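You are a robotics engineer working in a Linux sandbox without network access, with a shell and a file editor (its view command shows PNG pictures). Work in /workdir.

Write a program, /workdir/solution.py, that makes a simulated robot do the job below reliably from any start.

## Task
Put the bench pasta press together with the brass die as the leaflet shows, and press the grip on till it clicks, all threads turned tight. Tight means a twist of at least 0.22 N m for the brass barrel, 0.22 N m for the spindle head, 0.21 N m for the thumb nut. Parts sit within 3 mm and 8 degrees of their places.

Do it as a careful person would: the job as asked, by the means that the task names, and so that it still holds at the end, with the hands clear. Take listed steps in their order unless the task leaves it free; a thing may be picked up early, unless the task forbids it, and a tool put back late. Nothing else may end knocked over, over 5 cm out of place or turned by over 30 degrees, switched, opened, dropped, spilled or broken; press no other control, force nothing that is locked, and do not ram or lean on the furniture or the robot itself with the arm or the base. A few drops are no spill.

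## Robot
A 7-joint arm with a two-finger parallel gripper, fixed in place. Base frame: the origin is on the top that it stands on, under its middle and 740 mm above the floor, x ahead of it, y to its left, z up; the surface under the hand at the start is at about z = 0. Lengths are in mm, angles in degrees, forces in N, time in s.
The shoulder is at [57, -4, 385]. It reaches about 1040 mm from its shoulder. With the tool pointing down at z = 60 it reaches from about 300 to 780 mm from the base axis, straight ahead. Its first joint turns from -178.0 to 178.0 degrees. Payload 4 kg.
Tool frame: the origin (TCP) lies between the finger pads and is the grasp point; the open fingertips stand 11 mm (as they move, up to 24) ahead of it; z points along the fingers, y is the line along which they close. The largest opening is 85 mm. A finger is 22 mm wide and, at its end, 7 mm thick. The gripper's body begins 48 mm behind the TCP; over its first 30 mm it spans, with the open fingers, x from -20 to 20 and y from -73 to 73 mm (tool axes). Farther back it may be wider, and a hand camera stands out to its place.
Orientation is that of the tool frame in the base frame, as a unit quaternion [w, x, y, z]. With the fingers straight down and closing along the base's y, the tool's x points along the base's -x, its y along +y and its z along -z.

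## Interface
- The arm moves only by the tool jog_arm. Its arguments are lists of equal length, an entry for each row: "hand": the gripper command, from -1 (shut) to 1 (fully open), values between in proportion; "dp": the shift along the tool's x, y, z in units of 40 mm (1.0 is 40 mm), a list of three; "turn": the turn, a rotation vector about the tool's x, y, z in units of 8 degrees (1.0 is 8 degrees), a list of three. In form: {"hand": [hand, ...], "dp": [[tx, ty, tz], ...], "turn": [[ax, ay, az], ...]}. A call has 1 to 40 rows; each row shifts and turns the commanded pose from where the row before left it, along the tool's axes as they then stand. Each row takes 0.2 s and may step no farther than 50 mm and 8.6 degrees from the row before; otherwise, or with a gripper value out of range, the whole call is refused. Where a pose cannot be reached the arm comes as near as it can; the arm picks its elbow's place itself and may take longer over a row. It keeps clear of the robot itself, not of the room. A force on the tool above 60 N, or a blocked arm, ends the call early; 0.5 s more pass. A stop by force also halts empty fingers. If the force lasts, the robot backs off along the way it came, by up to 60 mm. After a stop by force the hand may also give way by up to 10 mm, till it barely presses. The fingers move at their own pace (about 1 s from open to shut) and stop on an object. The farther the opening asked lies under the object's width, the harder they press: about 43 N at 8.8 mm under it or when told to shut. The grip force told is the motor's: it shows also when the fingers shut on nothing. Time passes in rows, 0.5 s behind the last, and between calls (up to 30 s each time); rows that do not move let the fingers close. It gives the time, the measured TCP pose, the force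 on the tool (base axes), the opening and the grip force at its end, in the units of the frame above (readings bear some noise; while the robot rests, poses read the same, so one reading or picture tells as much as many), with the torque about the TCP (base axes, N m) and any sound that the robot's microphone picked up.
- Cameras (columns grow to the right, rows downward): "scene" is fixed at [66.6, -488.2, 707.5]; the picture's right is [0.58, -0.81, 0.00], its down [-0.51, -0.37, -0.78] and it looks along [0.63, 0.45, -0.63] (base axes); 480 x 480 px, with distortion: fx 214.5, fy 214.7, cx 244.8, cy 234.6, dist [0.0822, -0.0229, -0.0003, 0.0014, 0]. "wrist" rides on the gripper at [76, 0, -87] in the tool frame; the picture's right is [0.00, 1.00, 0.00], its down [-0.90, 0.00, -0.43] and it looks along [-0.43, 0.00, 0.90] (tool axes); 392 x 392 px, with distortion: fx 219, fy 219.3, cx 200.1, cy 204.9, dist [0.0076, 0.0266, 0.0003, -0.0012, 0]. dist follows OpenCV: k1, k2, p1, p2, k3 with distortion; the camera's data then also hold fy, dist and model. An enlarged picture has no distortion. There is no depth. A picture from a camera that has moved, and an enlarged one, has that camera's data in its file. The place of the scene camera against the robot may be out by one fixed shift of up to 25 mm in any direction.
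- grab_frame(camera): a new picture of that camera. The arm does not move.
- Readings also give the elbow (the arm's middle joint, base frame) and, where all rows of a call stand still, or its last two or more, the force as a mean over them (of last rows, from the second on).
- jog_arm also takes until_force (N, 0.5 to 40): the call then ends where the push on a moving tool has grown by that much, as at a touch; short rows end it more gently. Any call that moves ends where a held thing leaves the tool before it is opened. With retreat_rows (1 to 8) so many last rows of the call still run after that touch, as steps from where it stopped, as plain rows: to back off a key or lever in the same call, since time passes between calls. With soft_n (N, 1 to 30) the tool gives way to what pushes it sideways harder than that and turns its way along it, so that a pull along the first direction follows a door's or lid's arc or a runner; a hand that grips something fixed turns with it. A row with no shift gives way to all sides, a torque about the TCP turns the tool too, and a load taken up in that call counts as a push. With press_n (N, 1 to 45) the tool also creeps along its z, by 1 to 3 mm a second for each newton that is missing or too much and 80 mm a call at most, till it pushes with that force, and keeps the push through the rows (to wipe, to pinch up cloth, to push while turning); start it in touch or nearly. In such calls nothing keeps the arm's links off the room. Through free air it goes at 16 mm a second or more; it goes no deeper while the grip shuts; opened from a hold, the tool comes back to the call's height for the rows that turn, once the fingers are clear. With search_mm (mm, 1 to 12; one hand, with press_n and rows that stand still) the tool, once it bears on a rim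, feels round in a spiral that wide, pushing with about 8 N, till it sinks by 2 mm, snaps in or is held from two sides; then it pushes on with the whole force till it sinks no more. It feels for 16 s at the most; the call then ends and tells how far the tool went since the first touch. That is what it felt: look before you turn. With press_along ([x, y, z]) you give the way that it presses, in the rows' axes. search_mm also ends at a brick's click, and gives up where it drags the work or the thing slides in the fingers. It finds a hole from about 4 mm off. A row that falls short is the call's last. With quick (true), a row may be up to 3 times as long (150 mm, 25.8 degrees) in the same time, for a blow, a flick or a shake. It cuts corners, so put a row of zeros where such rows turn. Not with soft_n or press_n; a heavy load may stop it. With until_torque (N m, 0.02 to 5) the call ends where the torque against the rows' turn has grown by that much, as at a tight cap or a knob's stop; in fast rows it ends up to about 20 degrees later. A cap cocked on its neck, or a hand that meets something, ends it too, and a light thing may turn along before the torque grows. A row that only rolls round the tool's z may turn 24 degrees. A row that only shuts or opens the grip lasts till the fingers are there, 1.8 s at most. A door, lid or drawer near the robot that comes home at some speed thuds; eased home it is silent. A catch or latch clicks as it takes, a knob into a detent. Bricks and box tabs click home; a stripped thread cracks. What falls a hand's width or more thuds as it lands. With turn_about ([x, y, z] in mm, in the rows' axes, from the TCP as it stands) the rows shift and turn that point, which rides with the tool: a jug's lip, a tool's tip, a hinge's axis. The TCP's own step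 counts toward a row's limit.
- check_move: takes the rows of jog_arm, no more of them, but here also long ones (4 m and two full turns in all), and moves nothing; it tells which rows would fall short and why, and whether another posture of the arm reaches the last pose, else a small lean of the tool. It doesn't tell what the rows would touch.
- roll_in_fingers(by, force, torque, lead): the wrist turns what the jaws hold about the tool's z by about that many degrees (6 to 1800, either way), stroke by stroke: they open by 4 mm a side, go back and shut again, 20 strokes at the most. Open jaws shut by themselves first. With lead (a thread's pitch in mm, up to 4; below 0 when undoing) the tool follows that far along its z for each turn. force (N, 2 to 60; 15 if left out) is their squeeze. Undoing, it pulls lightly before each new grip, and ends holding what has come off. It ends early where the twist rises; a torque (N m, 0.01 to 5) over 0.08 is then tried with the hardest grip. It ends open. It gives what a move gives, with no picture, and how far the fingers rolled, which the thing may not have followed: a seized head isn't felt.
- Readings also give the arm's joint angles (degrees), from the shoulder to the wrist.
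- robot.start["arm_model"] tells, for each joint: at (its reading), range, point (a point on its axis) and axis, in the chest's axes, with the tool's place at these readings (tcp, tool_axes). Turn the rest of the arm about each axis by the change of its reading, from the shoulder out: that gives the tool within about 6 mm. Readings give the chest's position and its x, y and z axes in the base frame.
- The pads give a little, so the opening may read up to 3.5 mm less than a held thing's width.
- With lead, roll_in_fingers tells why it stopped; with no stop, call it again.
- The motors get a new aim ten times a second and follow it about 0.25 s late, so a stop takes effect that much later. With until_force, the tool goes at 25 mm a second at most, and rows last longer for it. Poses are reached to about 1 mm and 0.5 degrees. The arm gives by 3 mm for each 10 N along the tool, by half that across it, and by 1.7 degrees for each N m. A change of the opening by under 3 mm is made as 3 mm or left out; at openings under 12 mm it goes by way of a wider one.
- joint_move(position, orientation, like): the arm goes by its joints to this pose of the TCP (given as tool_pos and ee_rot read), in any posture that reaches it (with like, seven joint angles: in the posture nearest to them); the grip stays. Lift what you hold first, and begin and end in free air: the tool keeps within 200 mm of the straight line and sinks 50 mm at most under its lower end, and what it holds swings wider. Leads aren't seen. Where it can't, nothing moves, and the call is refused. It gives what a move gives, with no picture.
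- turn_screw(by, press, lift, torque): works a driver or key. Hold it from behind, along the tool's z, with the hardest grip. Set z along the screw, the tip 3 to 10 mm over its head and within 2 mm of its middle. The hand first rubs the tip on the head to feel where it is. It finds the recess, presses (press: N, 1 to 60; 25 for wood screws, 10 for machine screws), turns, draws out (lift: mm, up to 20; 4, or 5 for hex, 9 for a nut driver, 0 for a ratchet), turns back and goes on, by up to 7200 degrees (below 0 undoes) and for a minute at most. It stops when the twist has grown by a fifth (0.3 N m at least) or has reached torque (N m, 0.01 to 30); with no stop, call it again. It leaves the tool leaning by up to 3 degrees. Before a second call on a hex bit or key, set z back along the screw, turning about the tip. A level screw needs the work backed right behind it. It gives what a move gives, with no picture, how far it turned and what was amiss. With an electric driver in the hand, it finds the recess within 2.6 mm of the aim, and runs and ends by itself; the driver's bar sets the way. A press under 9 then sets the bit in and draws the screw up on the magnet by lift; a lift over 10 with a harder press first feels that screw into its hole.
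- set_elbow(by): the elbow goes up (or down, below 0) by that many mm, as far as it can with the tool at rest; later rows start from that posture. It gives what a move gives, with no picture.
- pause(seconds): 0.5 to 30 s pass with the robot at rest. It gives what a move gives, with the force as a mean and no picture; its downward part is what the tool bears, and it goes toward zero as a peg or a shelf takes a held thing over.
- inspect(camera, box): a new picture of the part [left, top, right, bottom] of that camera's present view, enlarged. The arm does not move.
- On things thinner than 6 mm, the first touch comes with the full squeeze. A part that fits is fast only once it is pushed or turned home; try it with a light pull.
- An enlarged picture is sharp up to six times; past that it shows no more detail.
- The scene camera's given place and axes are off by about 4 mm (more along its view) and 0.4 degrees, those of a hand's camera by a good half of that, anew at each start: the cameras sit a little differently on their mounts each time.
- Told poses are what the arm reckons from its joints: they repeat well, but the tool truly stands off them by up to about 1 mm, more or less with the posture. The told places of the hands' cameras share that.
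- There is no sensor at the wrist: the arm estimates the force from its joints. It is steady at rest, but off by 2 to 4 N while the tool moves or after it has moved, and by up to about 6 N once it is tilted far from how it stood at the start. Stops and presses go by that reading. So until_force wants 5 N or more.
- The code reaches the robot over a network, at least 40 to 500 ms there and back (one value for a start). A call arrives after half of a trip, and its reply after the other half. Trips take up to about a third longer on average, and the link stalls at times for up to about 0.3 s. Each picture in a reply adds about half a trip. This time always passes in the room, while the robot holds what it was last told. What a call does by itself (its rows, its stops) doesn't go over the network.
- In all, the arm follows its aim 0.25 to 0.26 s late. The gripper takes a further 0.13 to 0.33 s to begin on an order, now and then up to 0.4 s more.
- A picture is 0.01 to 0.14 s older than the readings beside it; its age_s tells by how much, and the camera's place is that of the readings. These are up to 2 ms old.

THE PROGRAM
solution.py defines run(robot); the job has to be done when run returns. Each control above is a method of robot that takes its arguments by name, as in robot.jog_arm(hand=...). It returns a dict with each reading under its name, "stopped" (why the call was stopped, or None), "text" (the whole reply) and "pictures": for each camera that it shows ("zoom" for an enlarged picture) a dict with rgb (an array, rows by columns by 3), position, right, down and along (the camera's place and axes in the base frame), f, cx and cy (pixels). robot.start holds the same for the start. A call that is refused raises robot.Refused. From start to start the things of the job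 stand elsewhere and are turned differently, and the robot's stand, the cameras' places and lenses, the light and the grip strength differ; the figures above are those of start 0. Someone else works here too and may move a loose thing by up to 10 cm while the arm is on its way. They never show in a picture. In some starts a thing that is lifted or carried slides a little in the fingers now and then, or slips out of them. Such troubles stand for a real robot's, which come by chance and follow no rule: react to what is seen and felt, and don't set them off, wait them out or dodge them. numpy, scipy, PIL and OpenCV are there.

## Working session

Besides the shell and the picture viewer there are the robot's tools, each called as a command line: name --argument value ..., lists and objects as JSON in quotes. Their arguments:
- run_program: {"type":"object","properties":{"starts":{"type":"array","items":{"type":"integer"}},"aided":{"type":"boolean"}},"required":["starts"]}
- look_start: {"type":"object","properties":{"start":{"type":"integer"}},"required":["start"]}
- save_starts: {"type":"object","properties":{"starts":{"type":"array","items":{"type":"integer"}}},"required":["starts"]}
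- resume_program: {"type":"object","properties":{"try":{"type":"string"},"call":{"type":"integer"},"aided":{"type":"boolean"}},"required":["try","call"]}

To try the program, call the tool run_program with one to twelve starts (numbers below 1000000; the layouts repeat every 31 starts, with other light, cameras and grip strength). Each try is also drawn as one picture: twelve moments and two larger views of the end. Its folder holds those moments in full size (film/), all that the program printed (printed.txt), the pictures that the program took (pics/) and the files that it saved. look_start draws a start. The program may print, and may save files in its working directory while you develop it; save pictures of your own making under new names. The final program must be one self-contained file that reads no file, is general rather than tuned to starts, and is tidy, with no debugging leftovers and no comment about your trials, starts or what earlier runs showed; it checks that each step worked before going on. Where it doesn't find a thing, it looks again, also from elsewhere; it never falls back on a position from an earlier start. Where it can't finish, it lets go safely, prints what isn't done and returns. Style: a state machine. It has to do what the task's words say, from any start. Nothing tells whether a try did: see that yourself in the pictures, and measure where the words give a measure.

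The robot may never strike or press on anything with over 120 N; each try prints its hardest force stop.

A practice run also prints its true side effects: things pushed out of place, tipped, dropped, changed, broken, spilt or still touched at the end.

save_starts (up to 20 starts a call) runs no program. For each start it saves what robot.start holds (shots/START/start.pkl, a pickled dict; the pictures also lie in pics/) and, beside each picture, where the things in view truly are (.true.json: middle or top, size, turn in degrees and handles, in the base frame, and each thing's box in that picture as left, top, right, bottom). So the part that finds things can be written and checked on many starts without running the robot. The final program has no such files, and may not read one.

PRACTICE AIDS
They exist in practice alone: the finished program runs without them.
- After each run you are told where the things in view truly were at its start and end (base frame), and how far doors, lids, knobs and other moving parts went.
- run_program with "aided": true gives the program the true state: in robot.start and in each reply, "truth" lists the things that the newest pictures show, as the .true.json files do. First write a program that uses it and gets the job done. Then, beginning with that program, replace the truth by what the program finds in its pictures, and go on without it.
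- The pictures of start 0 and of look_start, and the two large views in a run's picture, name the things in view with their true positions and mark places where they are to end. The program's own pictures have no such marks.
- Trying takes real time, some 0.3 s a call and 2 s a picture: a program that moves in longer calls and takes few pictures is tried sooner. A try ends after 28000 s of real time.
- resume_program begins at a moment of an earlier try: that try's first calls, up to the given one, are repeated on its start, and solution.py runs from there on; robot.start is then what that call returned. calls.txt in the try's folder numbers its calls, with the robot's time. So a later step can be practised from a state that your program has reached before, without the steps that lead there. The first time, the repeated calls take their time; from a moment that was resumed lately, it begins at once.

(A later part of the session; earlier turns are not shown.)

```bash
cd /workdir && ls src dev && wc -l src/* && ls runs | tail -20
```

```text
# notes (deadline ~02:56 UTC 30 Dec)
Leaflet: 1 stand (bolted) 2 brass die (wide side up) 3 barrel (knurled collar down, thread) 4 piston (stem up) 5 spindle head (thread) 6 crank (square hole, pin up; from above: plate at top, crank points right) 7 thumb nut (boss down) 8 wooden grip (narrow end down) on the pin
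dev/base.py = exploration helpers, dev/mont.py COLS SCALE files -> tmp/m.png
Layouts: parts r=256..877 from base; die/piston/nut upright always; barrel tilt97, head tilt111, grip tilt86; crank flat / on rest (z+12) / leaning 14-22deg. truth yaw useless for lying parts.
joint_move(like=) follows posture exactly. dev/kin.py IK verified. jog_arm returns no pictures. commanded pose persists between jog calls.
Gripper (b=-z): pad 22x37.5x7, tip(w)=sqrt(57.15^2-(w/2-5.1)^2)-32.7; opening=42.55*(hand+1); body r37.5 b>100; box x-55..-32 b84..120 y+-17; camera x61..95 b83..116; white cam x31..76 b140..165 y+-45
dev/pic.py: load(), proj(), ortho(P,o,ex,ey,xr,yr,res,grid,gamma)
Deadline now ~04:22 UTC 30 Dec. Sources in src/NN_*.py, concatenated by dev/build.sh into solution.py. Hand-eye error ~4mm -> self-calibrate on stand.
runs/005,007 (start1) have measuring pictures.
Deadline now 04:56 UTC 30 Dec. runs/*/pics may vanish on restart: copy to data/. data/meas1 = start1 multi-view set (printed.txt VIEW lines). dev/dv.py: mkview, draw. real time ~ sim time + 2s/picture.
joint_move sometimes refuses ("found no way") -> need fallback.
[ctx7] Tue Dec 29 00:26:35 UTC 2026 applying TODO (router, planner, park)
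dev/dry.py all 0|1 / drop SEED REPS / <partword> SEED REPS = offline kinematic dry run of the state machine
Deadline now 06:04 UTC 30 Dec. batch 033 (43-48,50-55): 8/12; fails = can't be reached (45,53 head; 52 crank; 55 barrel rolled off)
batch 034 (56-62,66,67,76,83,84): 11/12 (76: no free way to head near robot base); crank yaw preset (CCW no lift) unreliable
[ctx8] preset removed, j1 limit, check thresholds; batch 035 = 93,94,96,97,101,107,110,114,115,117,119,122
batch 035: 11/11 (122 sim could not run). dev/keep.sh NNN copies runs to data; dev/lint.py checks final build; batch 036 = debug build
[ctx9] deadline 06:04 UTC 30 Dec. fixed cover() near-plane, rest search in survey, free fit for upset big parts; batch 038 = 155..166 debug
batch 039 (155-166): 9/12; fails 159 (grip 'does not sit right' loop), 160 (die on edge not found), 164 (crank wrong, z=240). 176 also used
[ctx9] TODO: A grip check allow crank swing (3.5deg after press); B crank pin-up verification; C die on edge is 97deg + free fit for all upset; D don't pull secured parts; E stress test with deliberate drops (dev/t_drop.py)
applied A-D; stress build: dev/build.sh dev/t_drop.py (run aided); REBUILD final afterwards
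dev:
base.py
build.sh
dm.py
drops.py
dry.py
dv.py
ed.py
keep.sh
kin.py
lay.py
lint.py
log.sh
meas.py
meas2.py
meas3.py
mont.py
off.py
pic.py
stats.py
sv.py
t_collect.py
t_common.py
t_creep.py
t_drop.py
t_head.py
t_held.py
t_jm.py
t_m1.py
t_m2.py
t_m3.py
t_m4.py
t_m5.py
t_m6.py
t_m7.py
t_m8.py
t_m9.py
t_rec.py
t_res.py
t_restore.py
t_survey.py
tomo.py
views.py
wide.py

src:
00_head.py
10_shapes.py
20_kit.py
30_fit.py
35_find.py
40_kin.py
45_space.py
50_arm.py
55_debug.py
60_plan.py
65_bench.py
70_job.py
    90 src/00_head.py
   196 src/10_shapes.py
    38 src/20_kit.py
   154 src/30_fit.py
   298 src/35_find.py
    93 src/40_kin.py
   162 src/45_space.py
   188 src/50_arm.py
    13 src/55_debug.py
   282 src/60_plan.py
   111 src/65_bench.py
   650 src/70_job.py
  2275 total
039_start160
039_start161
039_start162
039_start163
039_start164
039_start165
039_start166
040_start0
040_start1
040_start11
040_start12
040_start14
040_start17
040_start20
040_start21
040_start28
040_start30
040_start4
040_start7
041_start0
```

```bash
cd /workdir && cat dev/t_drop.py && cat dev/build.sh && cat dev/drops.py && cat src/70_job.py
```

```text
import zlib
DROPS = 2
class Clumsy(Job):
    def __init__(self, robot):
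        super().__init__(robot)
        self.dropped = Counter(); self.rng = np.random.default_rng(zlib.crc32(robot.start['pictures']['wrist']['rgb'].tobytes()))
    def truth(self, shape):
        t = getattr(SEEN[-1], 'truth', {}).get(shape.name)
        return t and (t['centre'], 'tilt', t['tilt'])
    def take(self):
        p = self.bench.loose[self.step.shape]
        log('TRUE', p.shape.name, self.truth(p.shape), 'est', p.middle, round(angle_between(p.axis, Z)))
        return super().take()
    def mount(self):
        shape = self.held.shape
        if self.dropped[shape] >= DROPS: return super().mount()
        self.dropped[shape] += 1
        step = self.step; rise = step.entry + HOVER - step.rest
        planner = Planner(self.model, self.bench.things())
        reach = next((r for goals in self.bench.seats(shape, step.rest) if (r := planner.set_down(self.hold, goals, self.arm.joints))), None)
        if reach:
            tool = pose(Z * rise) @ reach.tool
            q, good = self.model.polish(reach.posture[None], tool[None, :3, 3], tool[None, :3, :3], 6)
            stops = self.router().route(self.arm.joints, q[0])
            if stops:
                path = [self.arm.joints, *stops]; s = self.rng.uniform(0, len(stops)); k = int(s)
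                self.arm.follow(list(stops[:k]) + [path[k] + (s - k) * (path[k + 1] - path[k])])
        log('DROP', shape.name, self.in_hand.middle, round(angle_between(self.in_hand.axis, Z)))
        self.arm.set_opening(self.held_width + 14)
        self.setbacks[len(self.secured)] = 0
        raise Setback('DROP')
def run(robot):
    global print
    import builtins; say = builtins.print; print = lambda *a, **k: say(*a, **k) if k or isinstance(a[0], str) else None
    Clumsy(robot).run()
#!/bin/bash
# build.sh [extras]: debug build; build.sh final: stripped build
cd /workdir; cat src/*.py > lib.py
if [ "$1" = final ]; then grep -v '  #D$' lib.py > solution.py; else cat lib.py $@ > solution.py; fi
"""drops.py 'runs/041_*' : one line per drop"""
import sys,glob,re
for d in sorted(glob.glob(sys.argv[1]),key=lambda s:int(s.split('start')[-1])):
    print('==',d.split('/')[-1]); cur=None; out=[]
    for l in open(d+'/log.txt'):
        if l.startswith('>>'): continue
        if l.startswith('====='): w=l.split(); t=float(w[4]); call=w[6]
        if l.startswith('DROP'):
            cur=[l.split()[2 if l.split()[1] in('brass','spindle','thumb','wooden') else 1][:5]+'@'+call]; out.append(cur)
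        elif cur is not None:
            if l.startswith('TRUE'):
                m=re.search(r"\(\[(.*?)\], 'tilt', (\S+)\) est \[(.*?)\] (\d+)",l)
                if m:
                    a=[float(x) for x in m.group(1).split(',')]; b=[float(x) for x in m.group(3).split()]; e=sum((x-y)**2 for x,y in zip(a,b))**.5
                    bad=e>4 or abs(float(m.group(2))-int(m.group(4)))>6
                    cur.append(m.group(4)+(f'(TRUE {m.group(2)} err{e:.0f} @{call})' if bad else ''))
                else: cur.append(l.split()[-1]+'?')
            if l.startswith('=====') and w[1] in('PARK','NUDGE','GIVE_UP'): cur.append(w[1][0])
            if l.startswith('SETBACK') and 'DROP' not in l: cur.append('!'+' '.join(l.split()[-4:])+'@'+call)
            if l.startswith('depth') or l.startswith('===== FASTEN'): cur=None
    print('  '+' | '.join(' '.join(c) for c in out))
# ---------------------------------------------------------------- moving, looking and handling

HOVER = 12.0
STROKE = 170.0


class Worker:
    """The arm at the bench: what the states of the job do with it."""

    def __init__(self, robot):
        self.arm, self.bench = Arm(robot), Bench()
        self.model = self.arm.model
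        self.held, self.held_width = None, 0.0

    # ---- moving

    def router(self):
        return Router(self.model, self.bench.things(), round(self.arm.opening), self.held)

    def try_travel(self, postures, costs):
        """Goes to the cheapest of some postures to which a way is free; gives its index, or None."""
        router = self.router()
        for k in np.argsort(costs)[:8]:
            for _ in range(3):
                stops = np.isfinite(costs[k]) and router.route(self.arm.joints, postures[k])
                if not stops:
                    break
                if self.arm.follow(stops):
                    return k
        return None

    def travel(self, postures, costs):
        index = self.try_travel(postures, costs)
        if index is None:
            self.clear_away()
            raise Setback("there is no free way for the arm")
        return index

    def go_near(self, tool, posture):
        """Goes to a tool pose in a posture like the given one, or else in any; tells whether it found a way."""
        alike, good = self.model.polish(posture[None], tool[None, :3, 3], tool[None, :3, :3], 6)
        q = np.vstack([alike[good], self.model.postures(tool)[0]])
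        costs = np.where(arm_room(self.model, q, self.bench.things()) > 5, np.abs(q - posture).max(1), np.inf)
        return self.try_travel(q, costs) is not None

    def go_above(self, point, wrist):
        """Goes with the tool pointing down to a point, with the last joint at a given angle."""
        q, _ = self.model.postures(pose(point, axes_from(-Z, point)))
        costs = self.model.strain(q)
        q[:, 6] = wrist
        self.travel(q, costs)

    def clear_away(self, far=60.0, **options):
        """Moves the hand, with what it holds, in a straight line into the freest space above or behind it."""
        router, tool = self.router(), self.arm.aim
        ways = [Z, -tool[:3, 2], *(unit(heading(side) + Z * rise) for rise in (2, 0.6, 0.15) for side in range(0, 360, 30))]
        lines = np.array([[pose(way * s) @ tool for s in np.linspace(0, far, 9)[1:]] for way in ways])
        rooms = np.minimum(router.tool_room(lines.reshape(-1, 4, 4)), 12).reshape(len(ways), -1)
        q, good = self.model.polish(np.tile(self.arm.joints, (len(ways), 1)), lines[:, -1, :3, 3], lines[:, -1, :3, :3], 6)
        good &= (self.model.margin(q).min(1) > 2) & (arm_room(self.model, q, router.things) > 5)
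        merits = rooms.min(1) + rooms.mean(1) + 12 * np.array(ways)[:, 2] + 8 * np.minimum(rooms.min(1) + 2, 0) + 100 * good
        return self.arm.glide(lines[np.argmax(merits), -1], 60, **options)

    def back_out(self, opening):
        """Opens the fingers and draws them straight back."""
        self.arm.set_opening(opening)
        self.held = None
        self.arm.glide(self.arm.aim @ pose(-Z * STAND_OFF))

    def lower(self):
        """Lowers the held part straight down till it touches, and lets go of it."""
        self.arm.glide(pose(-Z * self.arm.aim[2, 3]) @ self.arm.aim, 25, until_force=6)
        self.back_out(self.held_width + 16)

    # ---- looking

    def look_at(self, subject, distance, slant, earlier=()):
        """Goes where the camera has a clear sight of a thing, from another side than in the earlier views."""
        tools, misses = viewpoints(subject.middle, distance, slant)
        eyes = tools[:, :3, :3] @ CAMERA_PLACE + tools[:, :3, 3]
        for view in earlier:
            misses += 3 * (unit(eyes - subject.middle) @ unit(view.eye - subject.middle) > 0.92)
        router = self.router()
        free = np.flatnonzero(router.tool_room(tools) > router.ROOM)
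        q, index = self.model.postures(tools[free], (0, -25, 25))
        index = free[index]
        marks = carry(subject.pose, subject.shape.corners[::len(subject.shape.corners) // 25 + 1])
        hiders = self.bench.hiders(subject.shape)
        hidden = cache(lambda eye: 1 - in_sight(marks, np.array(eye), hiders, 6).mean())
        costs = misses[index] + self.model.effort(q, self.arm.joints) + [5 * hidden(tuple(eye)) for eye in eyes[index].round()]
        costs[np.minimum(arm_room(self.model, q, router.things), self_room(self.model, q)) < router.ROOM] = np.inf
        self.travel(q, costs)

    def picture_of(self, thing):
        return self.arm.picture(thing.middle, 1.1 * thing.shape.radius + 12)

    def sweep(self, found, centre=None, radius=np.inf):
        """Looks closely at what could be loose things in the camera's view, or at those round a centre and at that centre.

        `found` has the evidence for the things seen so far.
        """
        bench, view = self.bench, self.arm.picture()
        shapes = [shape for shape in LIES if shape not in bench.mounted]
        known = lambda: [bench.loose[shape] for shape in found if shape in bench.loose]
        points = [point for point in likely_parts(view, bench.standing() + known())
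                  if bench.on_table(point) and (centre is None or math.dist(point[:2], centre[:2]) < radius)]
        for point in points[:14] + ([] if centre is None else [centre]):
            if view.shows(view.project(point[None]), view.cover(known(), 3))[0]:
                close = self.arm.picture(point, 85)
                close.blocked |= close.cover(bench.standing(), 4)
                thing, result = recognise(close, point, shapes, bench.upset) or (None, None)
                if centre is not None: note('spot',close,[thing or Thing(NUT,pose(point))],result or Fit(None,None))  #D
                log('spot',close.n,point,thing and (thing.shape.name,thing.middle,round(result.score,2),round(result.evidence)))  #D
                if thing and result.evidence > found.get(thing.shape, 0):
                    found[thing.shape] = result.evidence
                    bench.note(thing)
        return view

    def sight_rest(self, point):
        """Takes down where the crank's rest is, if it is near a point."""
        rest = recognise_rest(self.arm.picture(point, 140), point, self.bench.hiders(REST))
        if rest:
            self.bench.fixtures[REST] = rest
            note('rest',SEEN[-1],[rest],Fit(None,None),rest.middle)  #D

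    def seek_rest(self, view):
        """Searches the table in a view piece by piece, from the stand outward, till the crank's rest is known."""
        pieces = sorted(((x, y, 0) for x in range(-320, 321, 160) for y in (-220, -60, 100)), key=np.linalg.norm)
        points = carry(self.bench.stand.pose, np.array(pieces))
        for point in points[view.shows(view.project(points))]:
            if REST not in self.bench.fixtures:
                self.sight_rest(point)

    def sight_stack(self, view, point, things):
        """The shift that takes a point on some mounted things to where the view shows it; none if the held part hides them."""
        hiders = self.bench.hiders(*(thing.shape for thing in things)) + ([self.in_hand] if self.held else [])
        result = fit(things, [view], pose(point), [2, 2, 0.3, 0, 0, 0], 2, hiders)
        note('stack',view,things,result,result.motion[:3,3])  #D
        if self.held and (result.length < 150 or result.score < 0.35):
            return np.zeros(3)
        if result.score < 0.3:
            raise Setback(f"the {things[-1].shape.name} doesn't show where it should be")
        return result.motion[:3, 3] * [1, 1, 0]

    def sight_square(self, views):
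        """Measures how the spindle head is turned, from its square."""
        head, tries = self.bench.mounted[HEAD], []
        head = head.moved(pose(self.sight_stack(views[-1], carry(head.pose, SQUARE.middle), [head])))
        for yaw in range(0, 90, 10):
            square = Thing(SQUARE, pose(head.place, turn(Z, yaw)))
            result = fit([square], views, pose(square.middle), [0.4, 0.4, 0.4, 0, 0, 5], 0.7, [head])
            tries.append((result.score, bearing(square.moved(result.motion).pose[:3, 0])))
        log('square',np.round(np.array(tries)*[100,1]).astype(int).tolist(),'stand',round(bearing(self.bench.stand.pose[:3,0]),1))  #D
        self.bench.mounted[HEAD].pose[:3, :3] = turn(Z, max(tries)[1])

    # ---- handling

    @property
    def in_hand(self):
        return self.held.moved(self.arm.tool)

    @property
    def hold(self):
        return Hold(inverse(self.held.pose), self.held_width)

    def holding(self):
        return -4.5 < self.arm.opening - self.held_width < 3

    def measure_held(self, view=None):
        """Measures how the held part sits in the fingers."""
        if not self.holding():
            raise Setback(f"the {self.held.shape.name} has left the fingers")
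        tool, part = self.arm.tool, self.in_hand
        view, pads = view or self.picture_of(part), tool @ pose(Z * (fingertip(self.held_width) - 8))
        seen, result = measure_between_pads(part, view, pads, self.bench.hiders())
        note('held',view,[seen],result,measure_between_pads.tries,np.array(gap(pads, seen.pose @ inverse(part.pose) @ pads)),seen.place)  #D
        if result.score > 0.35:
            self.held = seen.moved(inverse(tool))
        elif result.length > 4 * part.shape.radius:
            raise Setback(f"the {part.shape.name} doesn't show in the fingers")

    def bring_over(self, goal_sets, rise):
        """Brings the held part to a height over the best of some poses; gives the Reach for that pose, or None."""
        planner = Planner(self.model, self.bench.things())
        for goals in goal_sets:
            reach = planner.set_down(self.hold, goals, self.arm.joints)
            if reach and self.go_near(pose(Z * rise) @ reach.tool, reach.posture):
                return reach
        return None

    def surround(self, part):
        """Puts the open fingers round a threaded part from above, with the wrist wound back for a stroke; gives their pose."""
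        arm, hold = self.arm, STEP_OF[part.shape].thread.hold
        arm.set_opening(hold.width + 16)
        tools = np.array([part.pose @ hold.spun(angle).tool for angle in range(0, 360, 30)])
        q, index = self.model.postures(pose(Z * (part.shape.height + 55 - hold.tool[2, 3])) @ tools)
        grasp = tools[index[self.travel(q, self.model.strain(q) + np.abs(q[:, 6] - STROKE / 2) / 30)]]
        grasp = pose(self.sight_stack(self.picture_of(part), part.middle, [part])) @ grasp
        if arm.glide(grasp, 25, until_force=12):
            raise Setback(f"the fingers met something on their way round the {part.shape.name}")
        return grasp

    def screw(self, part):
        """Turns a threaded part till the twist has stopped two strokes in a row; tells whether it did."""
        arm, step = self.arm, STEP_OF[part.shape]
        thread = step.thread
        grasp = self.surround(part)
        posture, lowest, stops = arm.joints, step.home + thread.hold.tool[2, 3], 0
        for _ in range(math.ceil((step.rest - step.home) / thread.lead * 360 / STROKE) + 8):
            stops = stops + 1 if arm.stroke(STROKE, lead=thread.lead, torque=thread.torque) else 0
            if stops == 2:
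                break
            grasp[2, 3] = np.clip(arm.tool[2, 3], lowest, max(lowest, grasp[2, 3]))
            arm.rewind(grasp, posture)
        arm.glide(pose(Z * (part.shape.height + 55 - thread.hold.tool[2, 3])) @ arm.aim)
< truncated lines 278-435 >
...nger where it was")
        part = bench.loose[shape]
        if REST not in bench.fixtures or shape is CRANK:
            self.sight_rest(part.middle)
        views = [self.picture_of(part)]
        self.look_at(part, 200, 35, views)
        views.append(self.picture_of(part))
        part, result = refine(part, views, bench.hiders(shape, REST))
        for v in views: note('refine',v,[part],result,part.middle,round(angle_between(part.axis,Z)))  #D
        if result.score < 0.36:
            raise Setback(f"the {shape.name} doesn't show in the same place from both sides")
        bench.loose[shape] = part
        return State.TAKE

    def plan_transfer(self, part):
        """How to take a part, and the state to follow: it is laid better first if it can't be mounted well as it lies."""
        bench, shape = self.bench, part.shape
        planner, seats = Planner(self.model, bench.things(shape)), bench.seats(shape, self.step.rest)
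        holds = [hold.doubted(self.failed_holds) for hold in holds_on(shape)]
        options = [(State.MOUNT, holds, seats[0], 6.5 + self.detours)]
        options += [(State.MOUNT, holds, goals, 6.5 + self.detours) for goals in seats[1:] if self.detours > 3]
        options += [(State.PARK, carrying_holds_on(shape), goals, np.inf) for goals in bench.parking(part)]
        options += [(State.MOUNT, holds, goals, np.inf) for goals in seats]
        for then, holds, goals, dearest in options:
            transfer = planner.transfer(part, holds, goals, self.arm.joints, self.failed_grasps)
            if transfer and transfer.cost < dearest:
                return transfer, then
        return None, State.NUDGE

    def take(self):
        """Takes the next part and lifts it clear."""
        arm, bench, shape = self.arm, self.bench, self.step.shape
        part = bench.loose[shape]
        if shape is not CRANK and abs(part.axis[2]) < 0.9:
            part = Thing(shape, pose(part.place, axes_from(part.axis, Z)))
        transfer, then = self.plan_transfer(part)
        if transfer is None:
            return then
        hold, reach = transfer.hold, transfer.take
        log('plan',then.name,round(transfer.cost,1),'w',hold.width,'open',reach.opening,'lean',round(angle_between(reach.tool[:3,2],-Z)),'pitch',round(angle_between(hold.tool[:3,2],-Z)),hold.tool[:3,3],round(hold.cost,1),round(hold.sway,1))  #D
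        arm.set_opening(reach.opening)
        if not self.go_near(reach.tool @ pose(-Z * STAND_OFF), reach.posture):
            self.failed_grasps.append(reach.tool)
            raise Setback(f"there is no free way to the {shape.name}")
        grasp = self.confirm_place(part) @ reach.tool
        arm.glide(grasp @ pose(-Z * STAND_OFF * 0.7))
        arm.glide(grasp, 25, until_force=10)
        self.held_width = hold.width
        if gap(arm.tool, grasp)[0] < 3.5:
            arm.set_opening(hold.width - 12)
        if not self.holding():
            self.failed_grasps.append(grasp)
            self.back_out(reach.opening)
            raise Setback(f"the fingers did not get hold of the {shape.name}")
        self.held = Thing(shape, inverse(hold.tool))
        del bench.loose[shape]
        if self.clear_away(70, until_force=18) and self.holding():
            arm.glide(grasp, 25, until_force=10)
            self.failed_grasps.append(grasp)
            self.back_out(reach.opening)
            bench.loose[shape] = part
            raise Setback(f"the {shape.name} did not come away")
        self.measure_held()
        return then

    def confirm_place(self, part):
        """Looks at a part once more before the fingers go in; gives the small motion that it is off by."""
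        view, hiders = self.picture_of(part), self.bench.hiders(part.shape, REST)
        result = fit([part], [view], pose(part.middle), [1.5, 1.5, 1, 0, 0, 2], 3, hiders)
        other, other_fit = recognise(view, part.middle, [part.shape], self.bench.upset) or (part, result)
        note('confirm',view,[part.moved(result.motion)],result,carry(result.motion,part.middle)-part.middle,other.middle-part.middle,round(other_fit.score,2))  #D
        moved = math.dist(other.middle, part.middle) > 5 and other_fit.evidence > 1.2 * result.evidence
        if moved or result.score < 0.42 or math.dist(carry(result.motion, part.middle), part.middle) > 5:
            raise Setback(f"the {part.shape.name} has been moved")
        return pose(-Z * result.motion[2, 3]) @ result.motion

    def nudge(self):
        """Pushes a part that can't be taken where it lies a little way into the open."""
        arm, bench, shape = self.arm, self.bench, self.step.shape
        part = bench.loose[shape]
        push = Planner(self.model, bench.things(shape)).push(part, arm.joints)
        log('push',push and (round(push.cost,1),push.shift,round(angle_between(push.tool[:3,2],-Z))))  #D
        arm.set_opening(0)
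        if not (push and self.go_near(push.tool @ pose(-Z * STAND_OFF), push.posture)):
            raise Setback(f"the {shape.name} can't be reached")
        if not arm.glide(push.tool, 25, until_force=8):
            arm.glide(pose(push.shift) @ push.tool, 18, until_force=12)
        bench.loose[shape] = part.moved(pose((arm.tool - push.tool)[:3, 3] * [0.8, 0.8, 0]))
        bench.upset.add(shape)
        self.clear_away()
        arm.set_opening(WIDEST)
        return self.detour(State.LOCATE, f"the {shape.name} can't be reached")

    def park(self):
        """Lays the held part on a free piece of the table; at worst just as it hangs in the fingers."""
        arm, bench, shape = self.arm, self.bench, self.held.shape
        low = max(carry(self.held.pose, shape.corners)[:, 2].max(), fingertip(self.held_width) + 5)
        spot = bench.free_spot(self.in_hand) + Z * low
        hanging = np.array([pose(spot, turn(Z, yaw) @ DOWN) @ self.held.pose for yaw in range(0, 360, 30)])
        reach = self.bring_over([*bench.parking(self.in_hand), hanging], 45)
        if reach is None:
            self.clear_away()
            raise Setback(f"the {shape.name} can't be set down as it is held")
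        goal = reach.tool @ self.held.pose
        with suppress(Setback):
            self.measure_held()
        if self.holding() and not arm.glide(pose(Z * 12) @ goal @ self.hold.tool, 25, until_force=10):
            arm.glide(pose(-Z * 4.5) @ goal @ self.hold.tool, 12, until_force=6)
        if not self.holding():
            raise Setback(f"the {shape.name} has left the fingers")
        bench.loose[shape] = Thing(shape, pose(-Z * 2.5) @ goal)
        bench.upset.add(shape)
        self.back_out(reach.opening)
        return self.detour(State.LOCATE, f"the {shape.name} can't be taken so that it goes on")

    def mount(self):
        """Sets the held part on the press; it is let go only when it has gone all the way on."""
        arm, bench, step = self.arm, self.bench, self.step
        rise = step.entry + HOVER - step.rest
        reach = self.bring_over(bench.seats(step.shape, step.rest), rise)
        if reach is None:
            self.failed_holds.append(self.hold)
            return State.PARK
        seat = reach.tool @ self.held.pose
        mouth = seat[:3, 3] + Z * (step.entry - step.rest)
        below = [bench.mounted[CRANK]] if step.shape is GRIP else bench.stack[-2:]
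        for _ in range(3):
            view = arm.picture(mouth + Z * (HOVER / 2 + step.shape.height / 4), max(45, 1.3 * step.shape.radius))
            self.measure_held(view)
            goal = pose(self.sight_stack(view, mouth, below)) @ seat @ self.hold.tool
            far, wide = gap(arm.tool @ self.held.pose, pose(Z * rise) @ goal @ self.held.pose)
            log('off',round(far,1),round(wide,1))  #D
            if far < 3 and wide < 2.5:
                break
            arm.glide(pose(Z * rise) @ goal, 25, until_force=12)
        arm.heard = ""
        stopped = arm.glide(pose(Z * (rise - HOVER + 4)) @ goal, 25, until_force=10)
        if not stopped:
            arm.glide(pose(-Z * (0 if step.slides_home else 3)) @ goal, 12, until_force=8)
        log('depth',self.in_hand.place[2]-step.rest)  #D
        if self.holding() and self.in_hand.place[2] > step.rest + 2.3:
            arm.jog(np.zeros((4, 6)), press_n=11, search_mm=3, press_along=(-arm.tool[2, :3]).tolist())
            log('depth after search',self.in_hand.place[2]-step.rest)  #D
            if step.slides_home and self.in_hand.place[2] < step.entry - 10:
                arm.glide(pose(Z * (step.rest - self.in_hand.place[2])) @ arm.aim, 25, until_force=8)
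        self.measure_held()
        if self.in_hand.place[2] > step.rest + (10 if step.slides_home else 3.2):
            arm.glide(pose(Z * (step.entry + HOVER - self.in_hand.place[2])) @ arm.aim, 30)
            raise Setback(f"the {step.shape.name} did not go on")
        self.presume_mounted(seat)
        self.back_out(reach.opening)
        return State.CHECK

    def check(self):
        """Looks whether the top part of the press sits in its place."""
        bench, views = self.bench, []
        part = bench.stack[-1]
        shape, step = part.shape, STEP_OF[part.shape]
        for _ in range(3):
            self.look_at(part, 170, 10 if shape is PISTON else 35, views)
            if shape is GRIP:
                self.sight_crank()
                part.pose[:2, 3] = bench.seats(GRIP, 0)[0][0][:2, 3]
            views.append(self.picture_of(part))
            seen, result = measure_mounted(part, views, bench.hiders(shape))
            off, lean = seen.place - part.place, angle_between(seen.axis, Z)
            note('check',views[-1],[seen],result,off,round(lean,1),round(wrap(bearing(seen.pose[:3,0])-bearing(part.pose[:3,0])),1))  #D
            shown = result.score > (0.35 if shape is PISTON else 0.5) and seen.place[2] > step.home - 3.5
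            if shown and np.hypot(*off[:2]) < 3 and off[2] < 2.5 and lean < 11:
                if shape is HEAD and HEAD in self.secured:
                    self.sight_square([self.arm.picture(carry(part.pose, SQUARE.middle), 22)])
                if shape is CRANK:
                    part.pose[:3, :3] = seen.pose[:3, :3]
                if shape is NUT and NUT in self.secured:
                    self.sight_crank()
                if step.thread is None and shape is not GRIP:
                    self.secured.add(shape)
                self.checked, self.last_seen = True, None
                self.failed_grasps, self.failed_holds = [], []
                return self.next_task()
        del bench.mounted[shape]
        self.secured.discard(shape)
        bench.upset.add(shape)
        if shown and result.score > 0.5:
            bench.loose[shape], self.checked = seen, True
            return self.detour(State.TAKE, f"the {shape.name} does not sit right")
        self.last_seen = part.middle
        raise Setback(f"the {shape.name} is not on the press")

    def sight_crank(self):
        """Measures which way the crank points; the nut holds it level, but it has some play on its square."""
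        crank = self.bench.mounted[CRANK]
        crank.pose[:3, :3] = axes_from(Z, crank.pose[:3, 0])
        view = self.picture_of(crank)
        result = fit([crank], [view], crank.pose, [1, 1, 0.5, 0, 0, 6], 5, self.bench.hiders(CRANK))
        crank.pose[:3, :3] = result.motion[:3, :3] @ crank.pose[:3, :3]
        note('crank',view,[crank],result,round(wrap(bearing(crank.pose[:3,0])-bearing(self.bench.stand.pose[:3,0])),1))  #D

    def fasten(self):
        """Screws the top part tight."""
        part = self.bench.stack[-1]
        self.checked = False
        if not self.screw(part):
            raise Setback(f"the {part.shape.name} did not come tight")
        part.pose[2, 3] = STEP_OF[part.shape].home
        self.secured.add(part.shape)
        return State.CHECK

    def press(self):
        """Presses the grip on with the shut fingers till it clicks, then makes sure that the threads are still tight."""
        arm, grip = self.arm, self.bench.mounted[GRIP]
        clicked = lambda: "snap" in arm.heard or "click" in arm.heard
        self.checked = False
        if not clicked():
            arm.set_opening(0)
            touch = grip.place + Z * (GRIP.height + fingertip(0))
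            q, _ = self.model.postures([pose(touch + Z * 30, turn(Z, side) @ DOWN) for side in range(0, 360, 30)])
            self.travel(q, self.model.effort(q, arm.joints))
            above = pose(touch + self.sight_stack(self.picture_of(grip), grip.middle, [grip]) + Z * 8, arm.aim[:3, :3])
            arm.glide(above)
            if not arm.glide(pose(-Z * 18) @ above, 10, until_force=6):
                raise Setback("the fingers did not meet the grip")
            for push in (12, 20, 28, 36, 45):
                if not clicked():
                    arm.jog(np.zeros((6, 6)), press_n=push)
            if not clicked():
                arm.glide(pose(-Z * 2.5) @ arm.aim, 5)
            arm.glide(pose(Z * 30) @ above, 40)
            if not clicked():
                raise Setback("the grip did not click")
        grip.pose[2, 3] = STEP_OF[GRIP].home
        if not self.screw(self.bench.mounted[NUT]):
            raise Setback("the threads did not come tight again")
        self.secured.add(GRIP)
        return State.CHECK

    def recover(self):
        """Finds out whether the hand still holds its part, and gets it clear of things."""
        arm = self.arm
        arm.call("pause", seconds=2)
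        if self.held and not self.holding():
            part, self.held = self.in_hand, None
            self.bench.upset.add(part.shape)
            self.last_seen, self.checked = part.middle, False
            seat = self.bench.seats(part.shape, 0)[0][0]
            if math.dist(part.place[:2], seat[:2, 3]) < 15 and part.place[2] > 80:
                self.presume_mounted()
            arm.set_opening(self.held_width + 11)
        if self.router().tool_room(arm.tool[None])[0] < (8 if self.held else 20):
            self.clear_away()
        if self.held and self.detours % 3 and self.held_width > 10:
            return State.MOUNT
        if self.held:
            self.failed_holds.append(self.hold)
            return State.PARK
        return self.next_task()

    def finish(self):
        self.clear_away()
        print("The press is together: its threads are tight and the grip has clicked on.")
        return State.DONE

    def give_up(self):
        """Lays down what the hand holds, gets clear, and tells what is not done."""
        trouble = self.trouble
        for lay_down in (self.park, self.park, self.lower):
            with suppress(*self.TROUBLES):
                if self.held and self.holding():
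                    lay_down()
        with suppress(*self.TROUBLES):
            self.clear_away()
        missing = [step.shape.name for step in STEPS if step.shape not in self.secured]
        print(f"Not done: {', '.join(missing)}; {trouble}.")
        return State.DONE


def run(robot):
    Job(robot).run()
```

```bash
cd /workdir && sed -n 205,375p src/70_job.py
```

```text
        arm, step = self.arm, STEP_OF[part.shape]
        thread = step.thread
        grasp = self.surround(part)
        posture, lowest, stops = arm.joints, step.home + thread.hold.tool[2, 3], 0
        for _ in range(math.ceil((step.rest - step.home) / thread.lead * 360 / STROKE) + 8):
            stops = stops + 1 if arm.stroke(STROKE, lead=thread.lead, torque=thread.torque) else 0
            if stops == 2:
                break
            grasp[2, 3] = np.clip(arm.tool[2, 3], lowest, max(lowest, grasp[2, 3]))
            arm.rewind(grasp, posture)
        arm.glide(pose(Z * (part.shape.height + 55 - thread.hold.tool[2, 3])) @ arm.aim)
        return stops == 2


# ---------------------------------------------------------------- the job

class State(Enum):
    FIND_STAND = auto()
    CALIBRATE = auto()
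    SURVEY = auto()
    LOCATE = auto()
    TAKE = auto()
    NUDGE = auto()
    PARK = auto()
    MOUNT = auto()
    CHECK = auto()
    FASTEN = auto()
    PRESS = auto()
    RECOVER = auto()
    FINISH = auto()
    GIVE_UP = auto()
    DONE = auto()


class Job(Worker):
    """The state machine: each state has a method of its name that does the work and gives the next state."""

    PATIENCE = 14
    TROUBLES = Setback, ValueError, cv2.error  # a picture or a plan with nothing in it raises one of the last two

    def __init__(self, robot):
        super().__init__(robot)
        self.calibrated = False
        self.checked = True
        self.secured = set()
        self.failed_grasps, self.failed_holds = [], []
        self.last_seen = None
        self.setbacks, self.trouble = Counter(), ""

    def run(self):
        state = State.FIND_STAND
        while state is not State.DONE:
            log('=====',state.name,len(self.bench.mounted),'t',self.arm.reading['t'],'call',COUNT[0]); checkpoint(self,state)  #D
            try:
                state = getattr(self, state.name.lower())()
            except self.TROUBLES as setback:
                log('SETBACK',setback); print(round(self.arm.reading['t']),COUNT[0],state.name,setback)  #D
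                state = self.detour(State.RECOVER, str(setback))

    @property
    def detours(self):
        """How often the present step has not gone the straight way."""
        return self.setbacks[len(self.secured)]

    def detour(self, state, trouble):
        """Takes down a trouble; gives the state that deals with it, unless the present step has had too many."""
        self.trouble = trouble
        self.setbacks[len(self.secured)] += 1
        return state if self.detours <= self.PATIENCE else State.GIVE_UP

    @property
    def step(self):
        """The step whose part goes on next."""
        return STEPS[len(self.bench.mounted)]

    def next_task(self):
        """The state that carries the job on from how things stand."""
        if STAND not in self.bench.fixtures:
            return State.FIND_STAND
        if not self.calibrated:
            return State.CALIBRATE
        top = self.bench.stack[-1].shape
        if top is not STAND and not self.checked:
            return State.CHECK
        if top is not STAND and top not in self.secured:
            return State.PRESS if top is GRIP else State.FASTEN
        if top is GRIP:
            return State.FINISH
        return State.LOCATE if self.step.shape in self.bench.loose else State.SURVEY

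    def presume_mounted(self, part_pose=None):
        """Counts the next part as let go on the press, which has yet to be checked."""
        step = self.step
        height = step.rest if step.thread or step.shape is GRIP else step.home
        seat = self.bench.seats(step.shape, height)[0][0]
        self.bench.loose.pop(step.shape, None)
        self.bench.mounted[step.shape] = Thing(step.shape, seat if part_pose is None else pose(seat[:3, 3], part_pose[:3, :3]))
        self.checked = False

    def find_stand(self):
        """Looks for the stand from where the hand is, then all round from higher up, then from either side."""
        start = self.arm.tool[:3, 3] * [1, 1, 0]
        stations = [(turn(Z, side) @ start + Z * 450, wrist) for side in (0, -35, 35) for wrist in (90, -30, -150)]
        for station in [None, *stations]:
            if station:
                self.go_above(*station)
            for point in likely_stands(self.arm.picture()):
                stand = recognise_stand(self.arm.picture(point, 170), point)
                if stand:
                    self.bench.set_stand(stand)
                    return State.CALIBRATE
        raise Setback("the stand is nowhere to be seen")

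    def calibrate(self):
        """Measures the stand, and with it how the camera sits on the hand, from five sides."""
        stand, side, views = self.bench.stand, np.copysign(1, self.arm.joints[6]), []
        for height, wrist in ((470, 135), (470, -15), (170, -15), (170, -135), (170, 105)):
            self.go_above(stand.place + Z * height, side * wrist)
            views.append(self.arm.picture(stand.place + Z * 95, 55 if height < 200 else 70))
        result = fit([stand], views, pose(stand.place + Z * 90), [8, 8, 0, 0, 0, 3], 5, camera_slack=(3, 0.4))
        note('cal',views[-1],[stand.moved(result.motion)],result,result.camera[:3,3],stand.moved(result.motion).place)  #D
        if result.score < 0.4:
            del self.bench.fixtures[STAND]
            raise Setback("what looked like the stand doesn't measure like it")
        self.arm.mount_error = self.arm.mount_error @ result.camera
        self.bench.set_stand(stand.moved(result.motion))
        self.calibrated = True
        return State.SURVEY

    def survey(self):
        """Looks over the table for the loose things, from more and more places till the next part is found."""
        arm, bench, shape = self.arm, self.bench, self.step.shape
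        stand, found = bench.stand, {}
        if self.last_seen is not None:
            below = self.last_seen * [1, 1, 0]
            self.look_at(Thing(shape, pose(below)), 380, 0)
            self.sweep(found, below, 300)
        if shape not in found:
            for side in (0, 120, 240):
                q, _ = self.model.postures([pose(stand.place + Z * 470, stand.pose[:3, :3] @ turn(Z, side + 90 + off) @ DOWN)
                                            for off in (-15, 0, 15)])
                self.travel(q, self.model.effort(q, arm.joints))
                if LEAFLET not in bench.fixtures:
                    bench.fixtures[LEAFLET] = recognise_leaflet([arm.picture()], stand)
                    note('leaflet',SEEN[-1],[bench.fixtures[LEAFLET]],Fit(None,None),bench.fixtures[LEAFLET].middle)  #D
                self.seek_rest(self.sweep(found))
        for x, y in ((0, -60), (-260, -180), (260, -180), (260, 120), (-260, 120), (0, 150), (-450, 0), (450, 0)):
            if shape not in found:
                bench.upset.add(shape)
                self.look_at(Thing(shape, stand.pose @ pose((x, y, 0))), 380, 25)
                self.sweep(found)
        if shape in found:
            return State.LOCATE
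        self.presume_mounted()
        raise Setback(f"the {shape.name} is nowhere on the table")

    def locate(self):
        """Measures the next part and its neighbours where they lie, from above and from one side."""
        bench, shape = self.bench, self.step.shape
        part = bench.loose[shape]
        if part.middle[2] > 70:
            self.presume_mounted()
            return State.CHECK
        self.look_at(part, 290, 10)
        found, self.last_seen = {}, part.middle
        self.sweep(found, part.middle, 150)
        if shape not in found:
            del bench.loose[shape]
            raise Setback(f"the {shape.name} is no longer where it was")
        part = bench.loose[shape]
        if REST not in bench.fixtures or shape is CRANK:
```

```bash
cd /workdir && python dev/drops.py 'runs/041_*'; grep -v '^>>' runs/041_start0/log.txt | grep -E '^(=====|SETBACK|DROP|TRUE|plan)' | cut -c1-160 | head -120
```

```text
== 041_start0
  die@69 20 | die@91 0 | barre@134 !not on the press@144 97 | barre@184 97
===== FIND_STAND 0 t 0.0 call 0
===== CALIBRATE 0 t 0.0 call 2
===== SURVEY 0 t 39.6 call 12
===== LOCATE 0 t 77.9 call 31
===== TAKE 0 t 88.6 call 38
TRUE brass die ([373.0, -124.0, 9.0], 'tilt', 0) est [ 372.9 -123.8    9. ] 0
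plan MOUNT 2.0 w 53 open 75.0 lean 10 pitch 10 [ 0.5 -0.3 25.6] 1.4 0.0
SETBACK the brass die has left the fingers
===== RECOVER 0 t 105.4 call 46
===== SURVEY 0 t 110.0 call 48
===== LOCATE 0 t 114.0 call 53
===== TAKE 0 t 124.8 call 60
TRUE brass die ([373.0, -123.0, 9.0], 'tilt', 0) est [ 372.7 -123.7    9. ] 0
plan MOUNT 2.0 w 53 open 75.0 lean 10 pitch 10 [ 0.5 -0.3 25.6] 1.4 0.0
===== MOUNT 0 t 143.3 call 69
DROP brass die [418.5   7.  140.6] 0
SETBACK DROP
===== RECOVER 0 t 150.6 call 72
===== CHECK 1 t 154.8 call 74
===== TAKE 0 t 174.1 call 83
TRUE brass die ([422.0, 12.0, 107.0], 'tilt', 20) est [422.1  11.7 107.4] 20
plan MOUNT 1.9 w 53 open 75.0 lean 0 pitch 20 [ 0.8  0.8 25.5] 1.4 0.0
===== MOUNT 0 t 193.5 call 91
DROP brass die [417.8  13.1 162.7] 15
SETBACK DROP
===== RECOVER 0 t 197.3 call 93
===== CHECK 1 t 201.5 call 95
===== TAKE 0 t 214.2 call 101
TRUE brass die ([398.0, 20.0, 109.0], 'tilt', 0) est [398.6  20.4 108.9] 0
plan MOUNT 1.7 w 53 open 75.0 lean 0 pitch 0 [ 0.   0.  25.7] 1.4 0.0
===== MOUNT 0 t 233.0 call 109
===== CHECK 1 t 243.9 call 116
===== LOCATE 1 t 246.6 call 118
===== TAKE 1 t 259.1 call 125
TRUE brass barrel ([257.0, 31.0, 33.0], 'tilt', 97) est [257.2  31.   33. ] 97
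plan MOUNT 5.1 w 54.8 open 76.8 lean 15 pitch 100 [11.2  3.  42.4] 0.9 0.0
===== MOUNT 1 t 280.2 call 134
DROP brass barrel [418.    6.8 182.6] 0
SETBACK DROP
===== RECOVER 1 t 295.1 call 141
===== CHECK 2 t 301.3 call 144
SETBACK the brass barrel is not on the press
===== RECOVER 1 t 313.9 call 151
===== CHECK 1 t 319.1 call 152
===== SURVEY 1 t 321.4 call 154
===== LOCATE 1 t 351.0 call 167
===== TAKE 1 t 368.2 call 175
TRUE brass barrel ([252.0, 138.0, 32.0], 'tilt', 97) est [252.9 137.8  33. ] 97
plan MOUNT 2.6 w 54.8 open 76.8 lean 40 pitch 60 [ 9.9 -2.6 75.4] 0.8 0.4
===== MOUNT 1 t 391.2 call 184
DROP brass barrel [256.2 122.8 210.7] 81
SETBACK DROP
===== RECOVER 1 t 397.3 call 187
===== CHECK 1 t 401.5 call 189
===== SURVEY 1 t 406.1 call 192
===== LOCATE 1 t 440.0 call 204
===== TAKE 1 t 451.4 call 211
TRUE brass barrel ([275.0, 90.0, 33.0], 'tilt', 97) est [275.4  90.4  33. ] 97
plan MOUNT 2.0 w 54.8 open 76.8 lean 37 pitch 60 [10.2 -0.  50.4] 0.8 0.0
===== MOUNT 1 t 469.8 call 220
===== CHECK 2 t 490.4 call 230
===== FASTEN 2 t 494.3 call 233
===== CHECK 2 t 660.2 call 267
===== LOCATE 2 t 667.7 call 271
SETBACK the piston is no longer where it was
===== RECOVER 2 t 673.6 call 277
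===== SURVEY 2 t 677.9 call 278
SETBACK the piston is nowhere on the table
===== RECOVER 3 t 756.1 call 317
===== CHECK 3 t 759.4 call 318
SETBACK the piston is not on the press
===== RECOVER 2 t 776.0 call 325
===== CHECK 2 t 781.4 call 326
===== SURVEY 2 t 784.1 call 328
SETBACK the piston is nowhere on the table
===== RECOVER 3 t 859.6 call 364
===== CHECK 3 t 862.9 call 365
SETBACK the piston is not on the press
===== RECOVER 2 t 880.1 call 372
===== CHECK 2 t 886.1 call 373
===== SURVEY 2 t 890.7 call 376
SETBACK the piston is nowhere on the table
===== RECOVER 3 t 968.2 call 415
===== CHECK 3 t 971.6 call 416
SETBACK the piston is not on the press
===== RECOVER 2 t 988.6 call 423
===== CHECK 2 t 994.4 call 424
===== SURVEY 2 t 999.0 call 427
SETBACK the piston is nowhere on the table
===== RECOVER 3 t 1075.0 call 465
===== CHECK 3 t 1078.3 call 466
SETBACK the piston is not on the press
===== RECOVER 2 t 1095.5 call 473
===== CHECK 2 t 1101.4 call 474
===== SURVEY 2 t 1105.8 call 477
SETBACK the piston is nowhere on the table
===== RECOVER 3 t 1180.5 call 513
===== CHECK 3 t 1183.8 call 514
SETBACK the piston is not on the press
===== RECOVER 2 t 1200.8 call 521
===== CHECK 2 t 1207.5 call 522
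===== SURVEY 2 t 1211.8 call 525
SETBACK the piston is nowhere on the table
===== RECOVER 3 t 1287.7 call 563
===== CHECK 3 t 1291.0 call 564
SETBACK the piston is not on the press
===== RECOVER 2 t 1308.6 call 571
===== CHECK 2 t 1314.1 call 572
===== SURVEY 2 t 1318.3 call 575
SETBACK the piston is nowhere on the table
===== RECOVER 3 t 1393.6 call 611
===== CHECK 3 t 1396.9 call 612
SETBACK the piston is not on the press
===== GIVE_UP 2 t 1413.8 call 619
```

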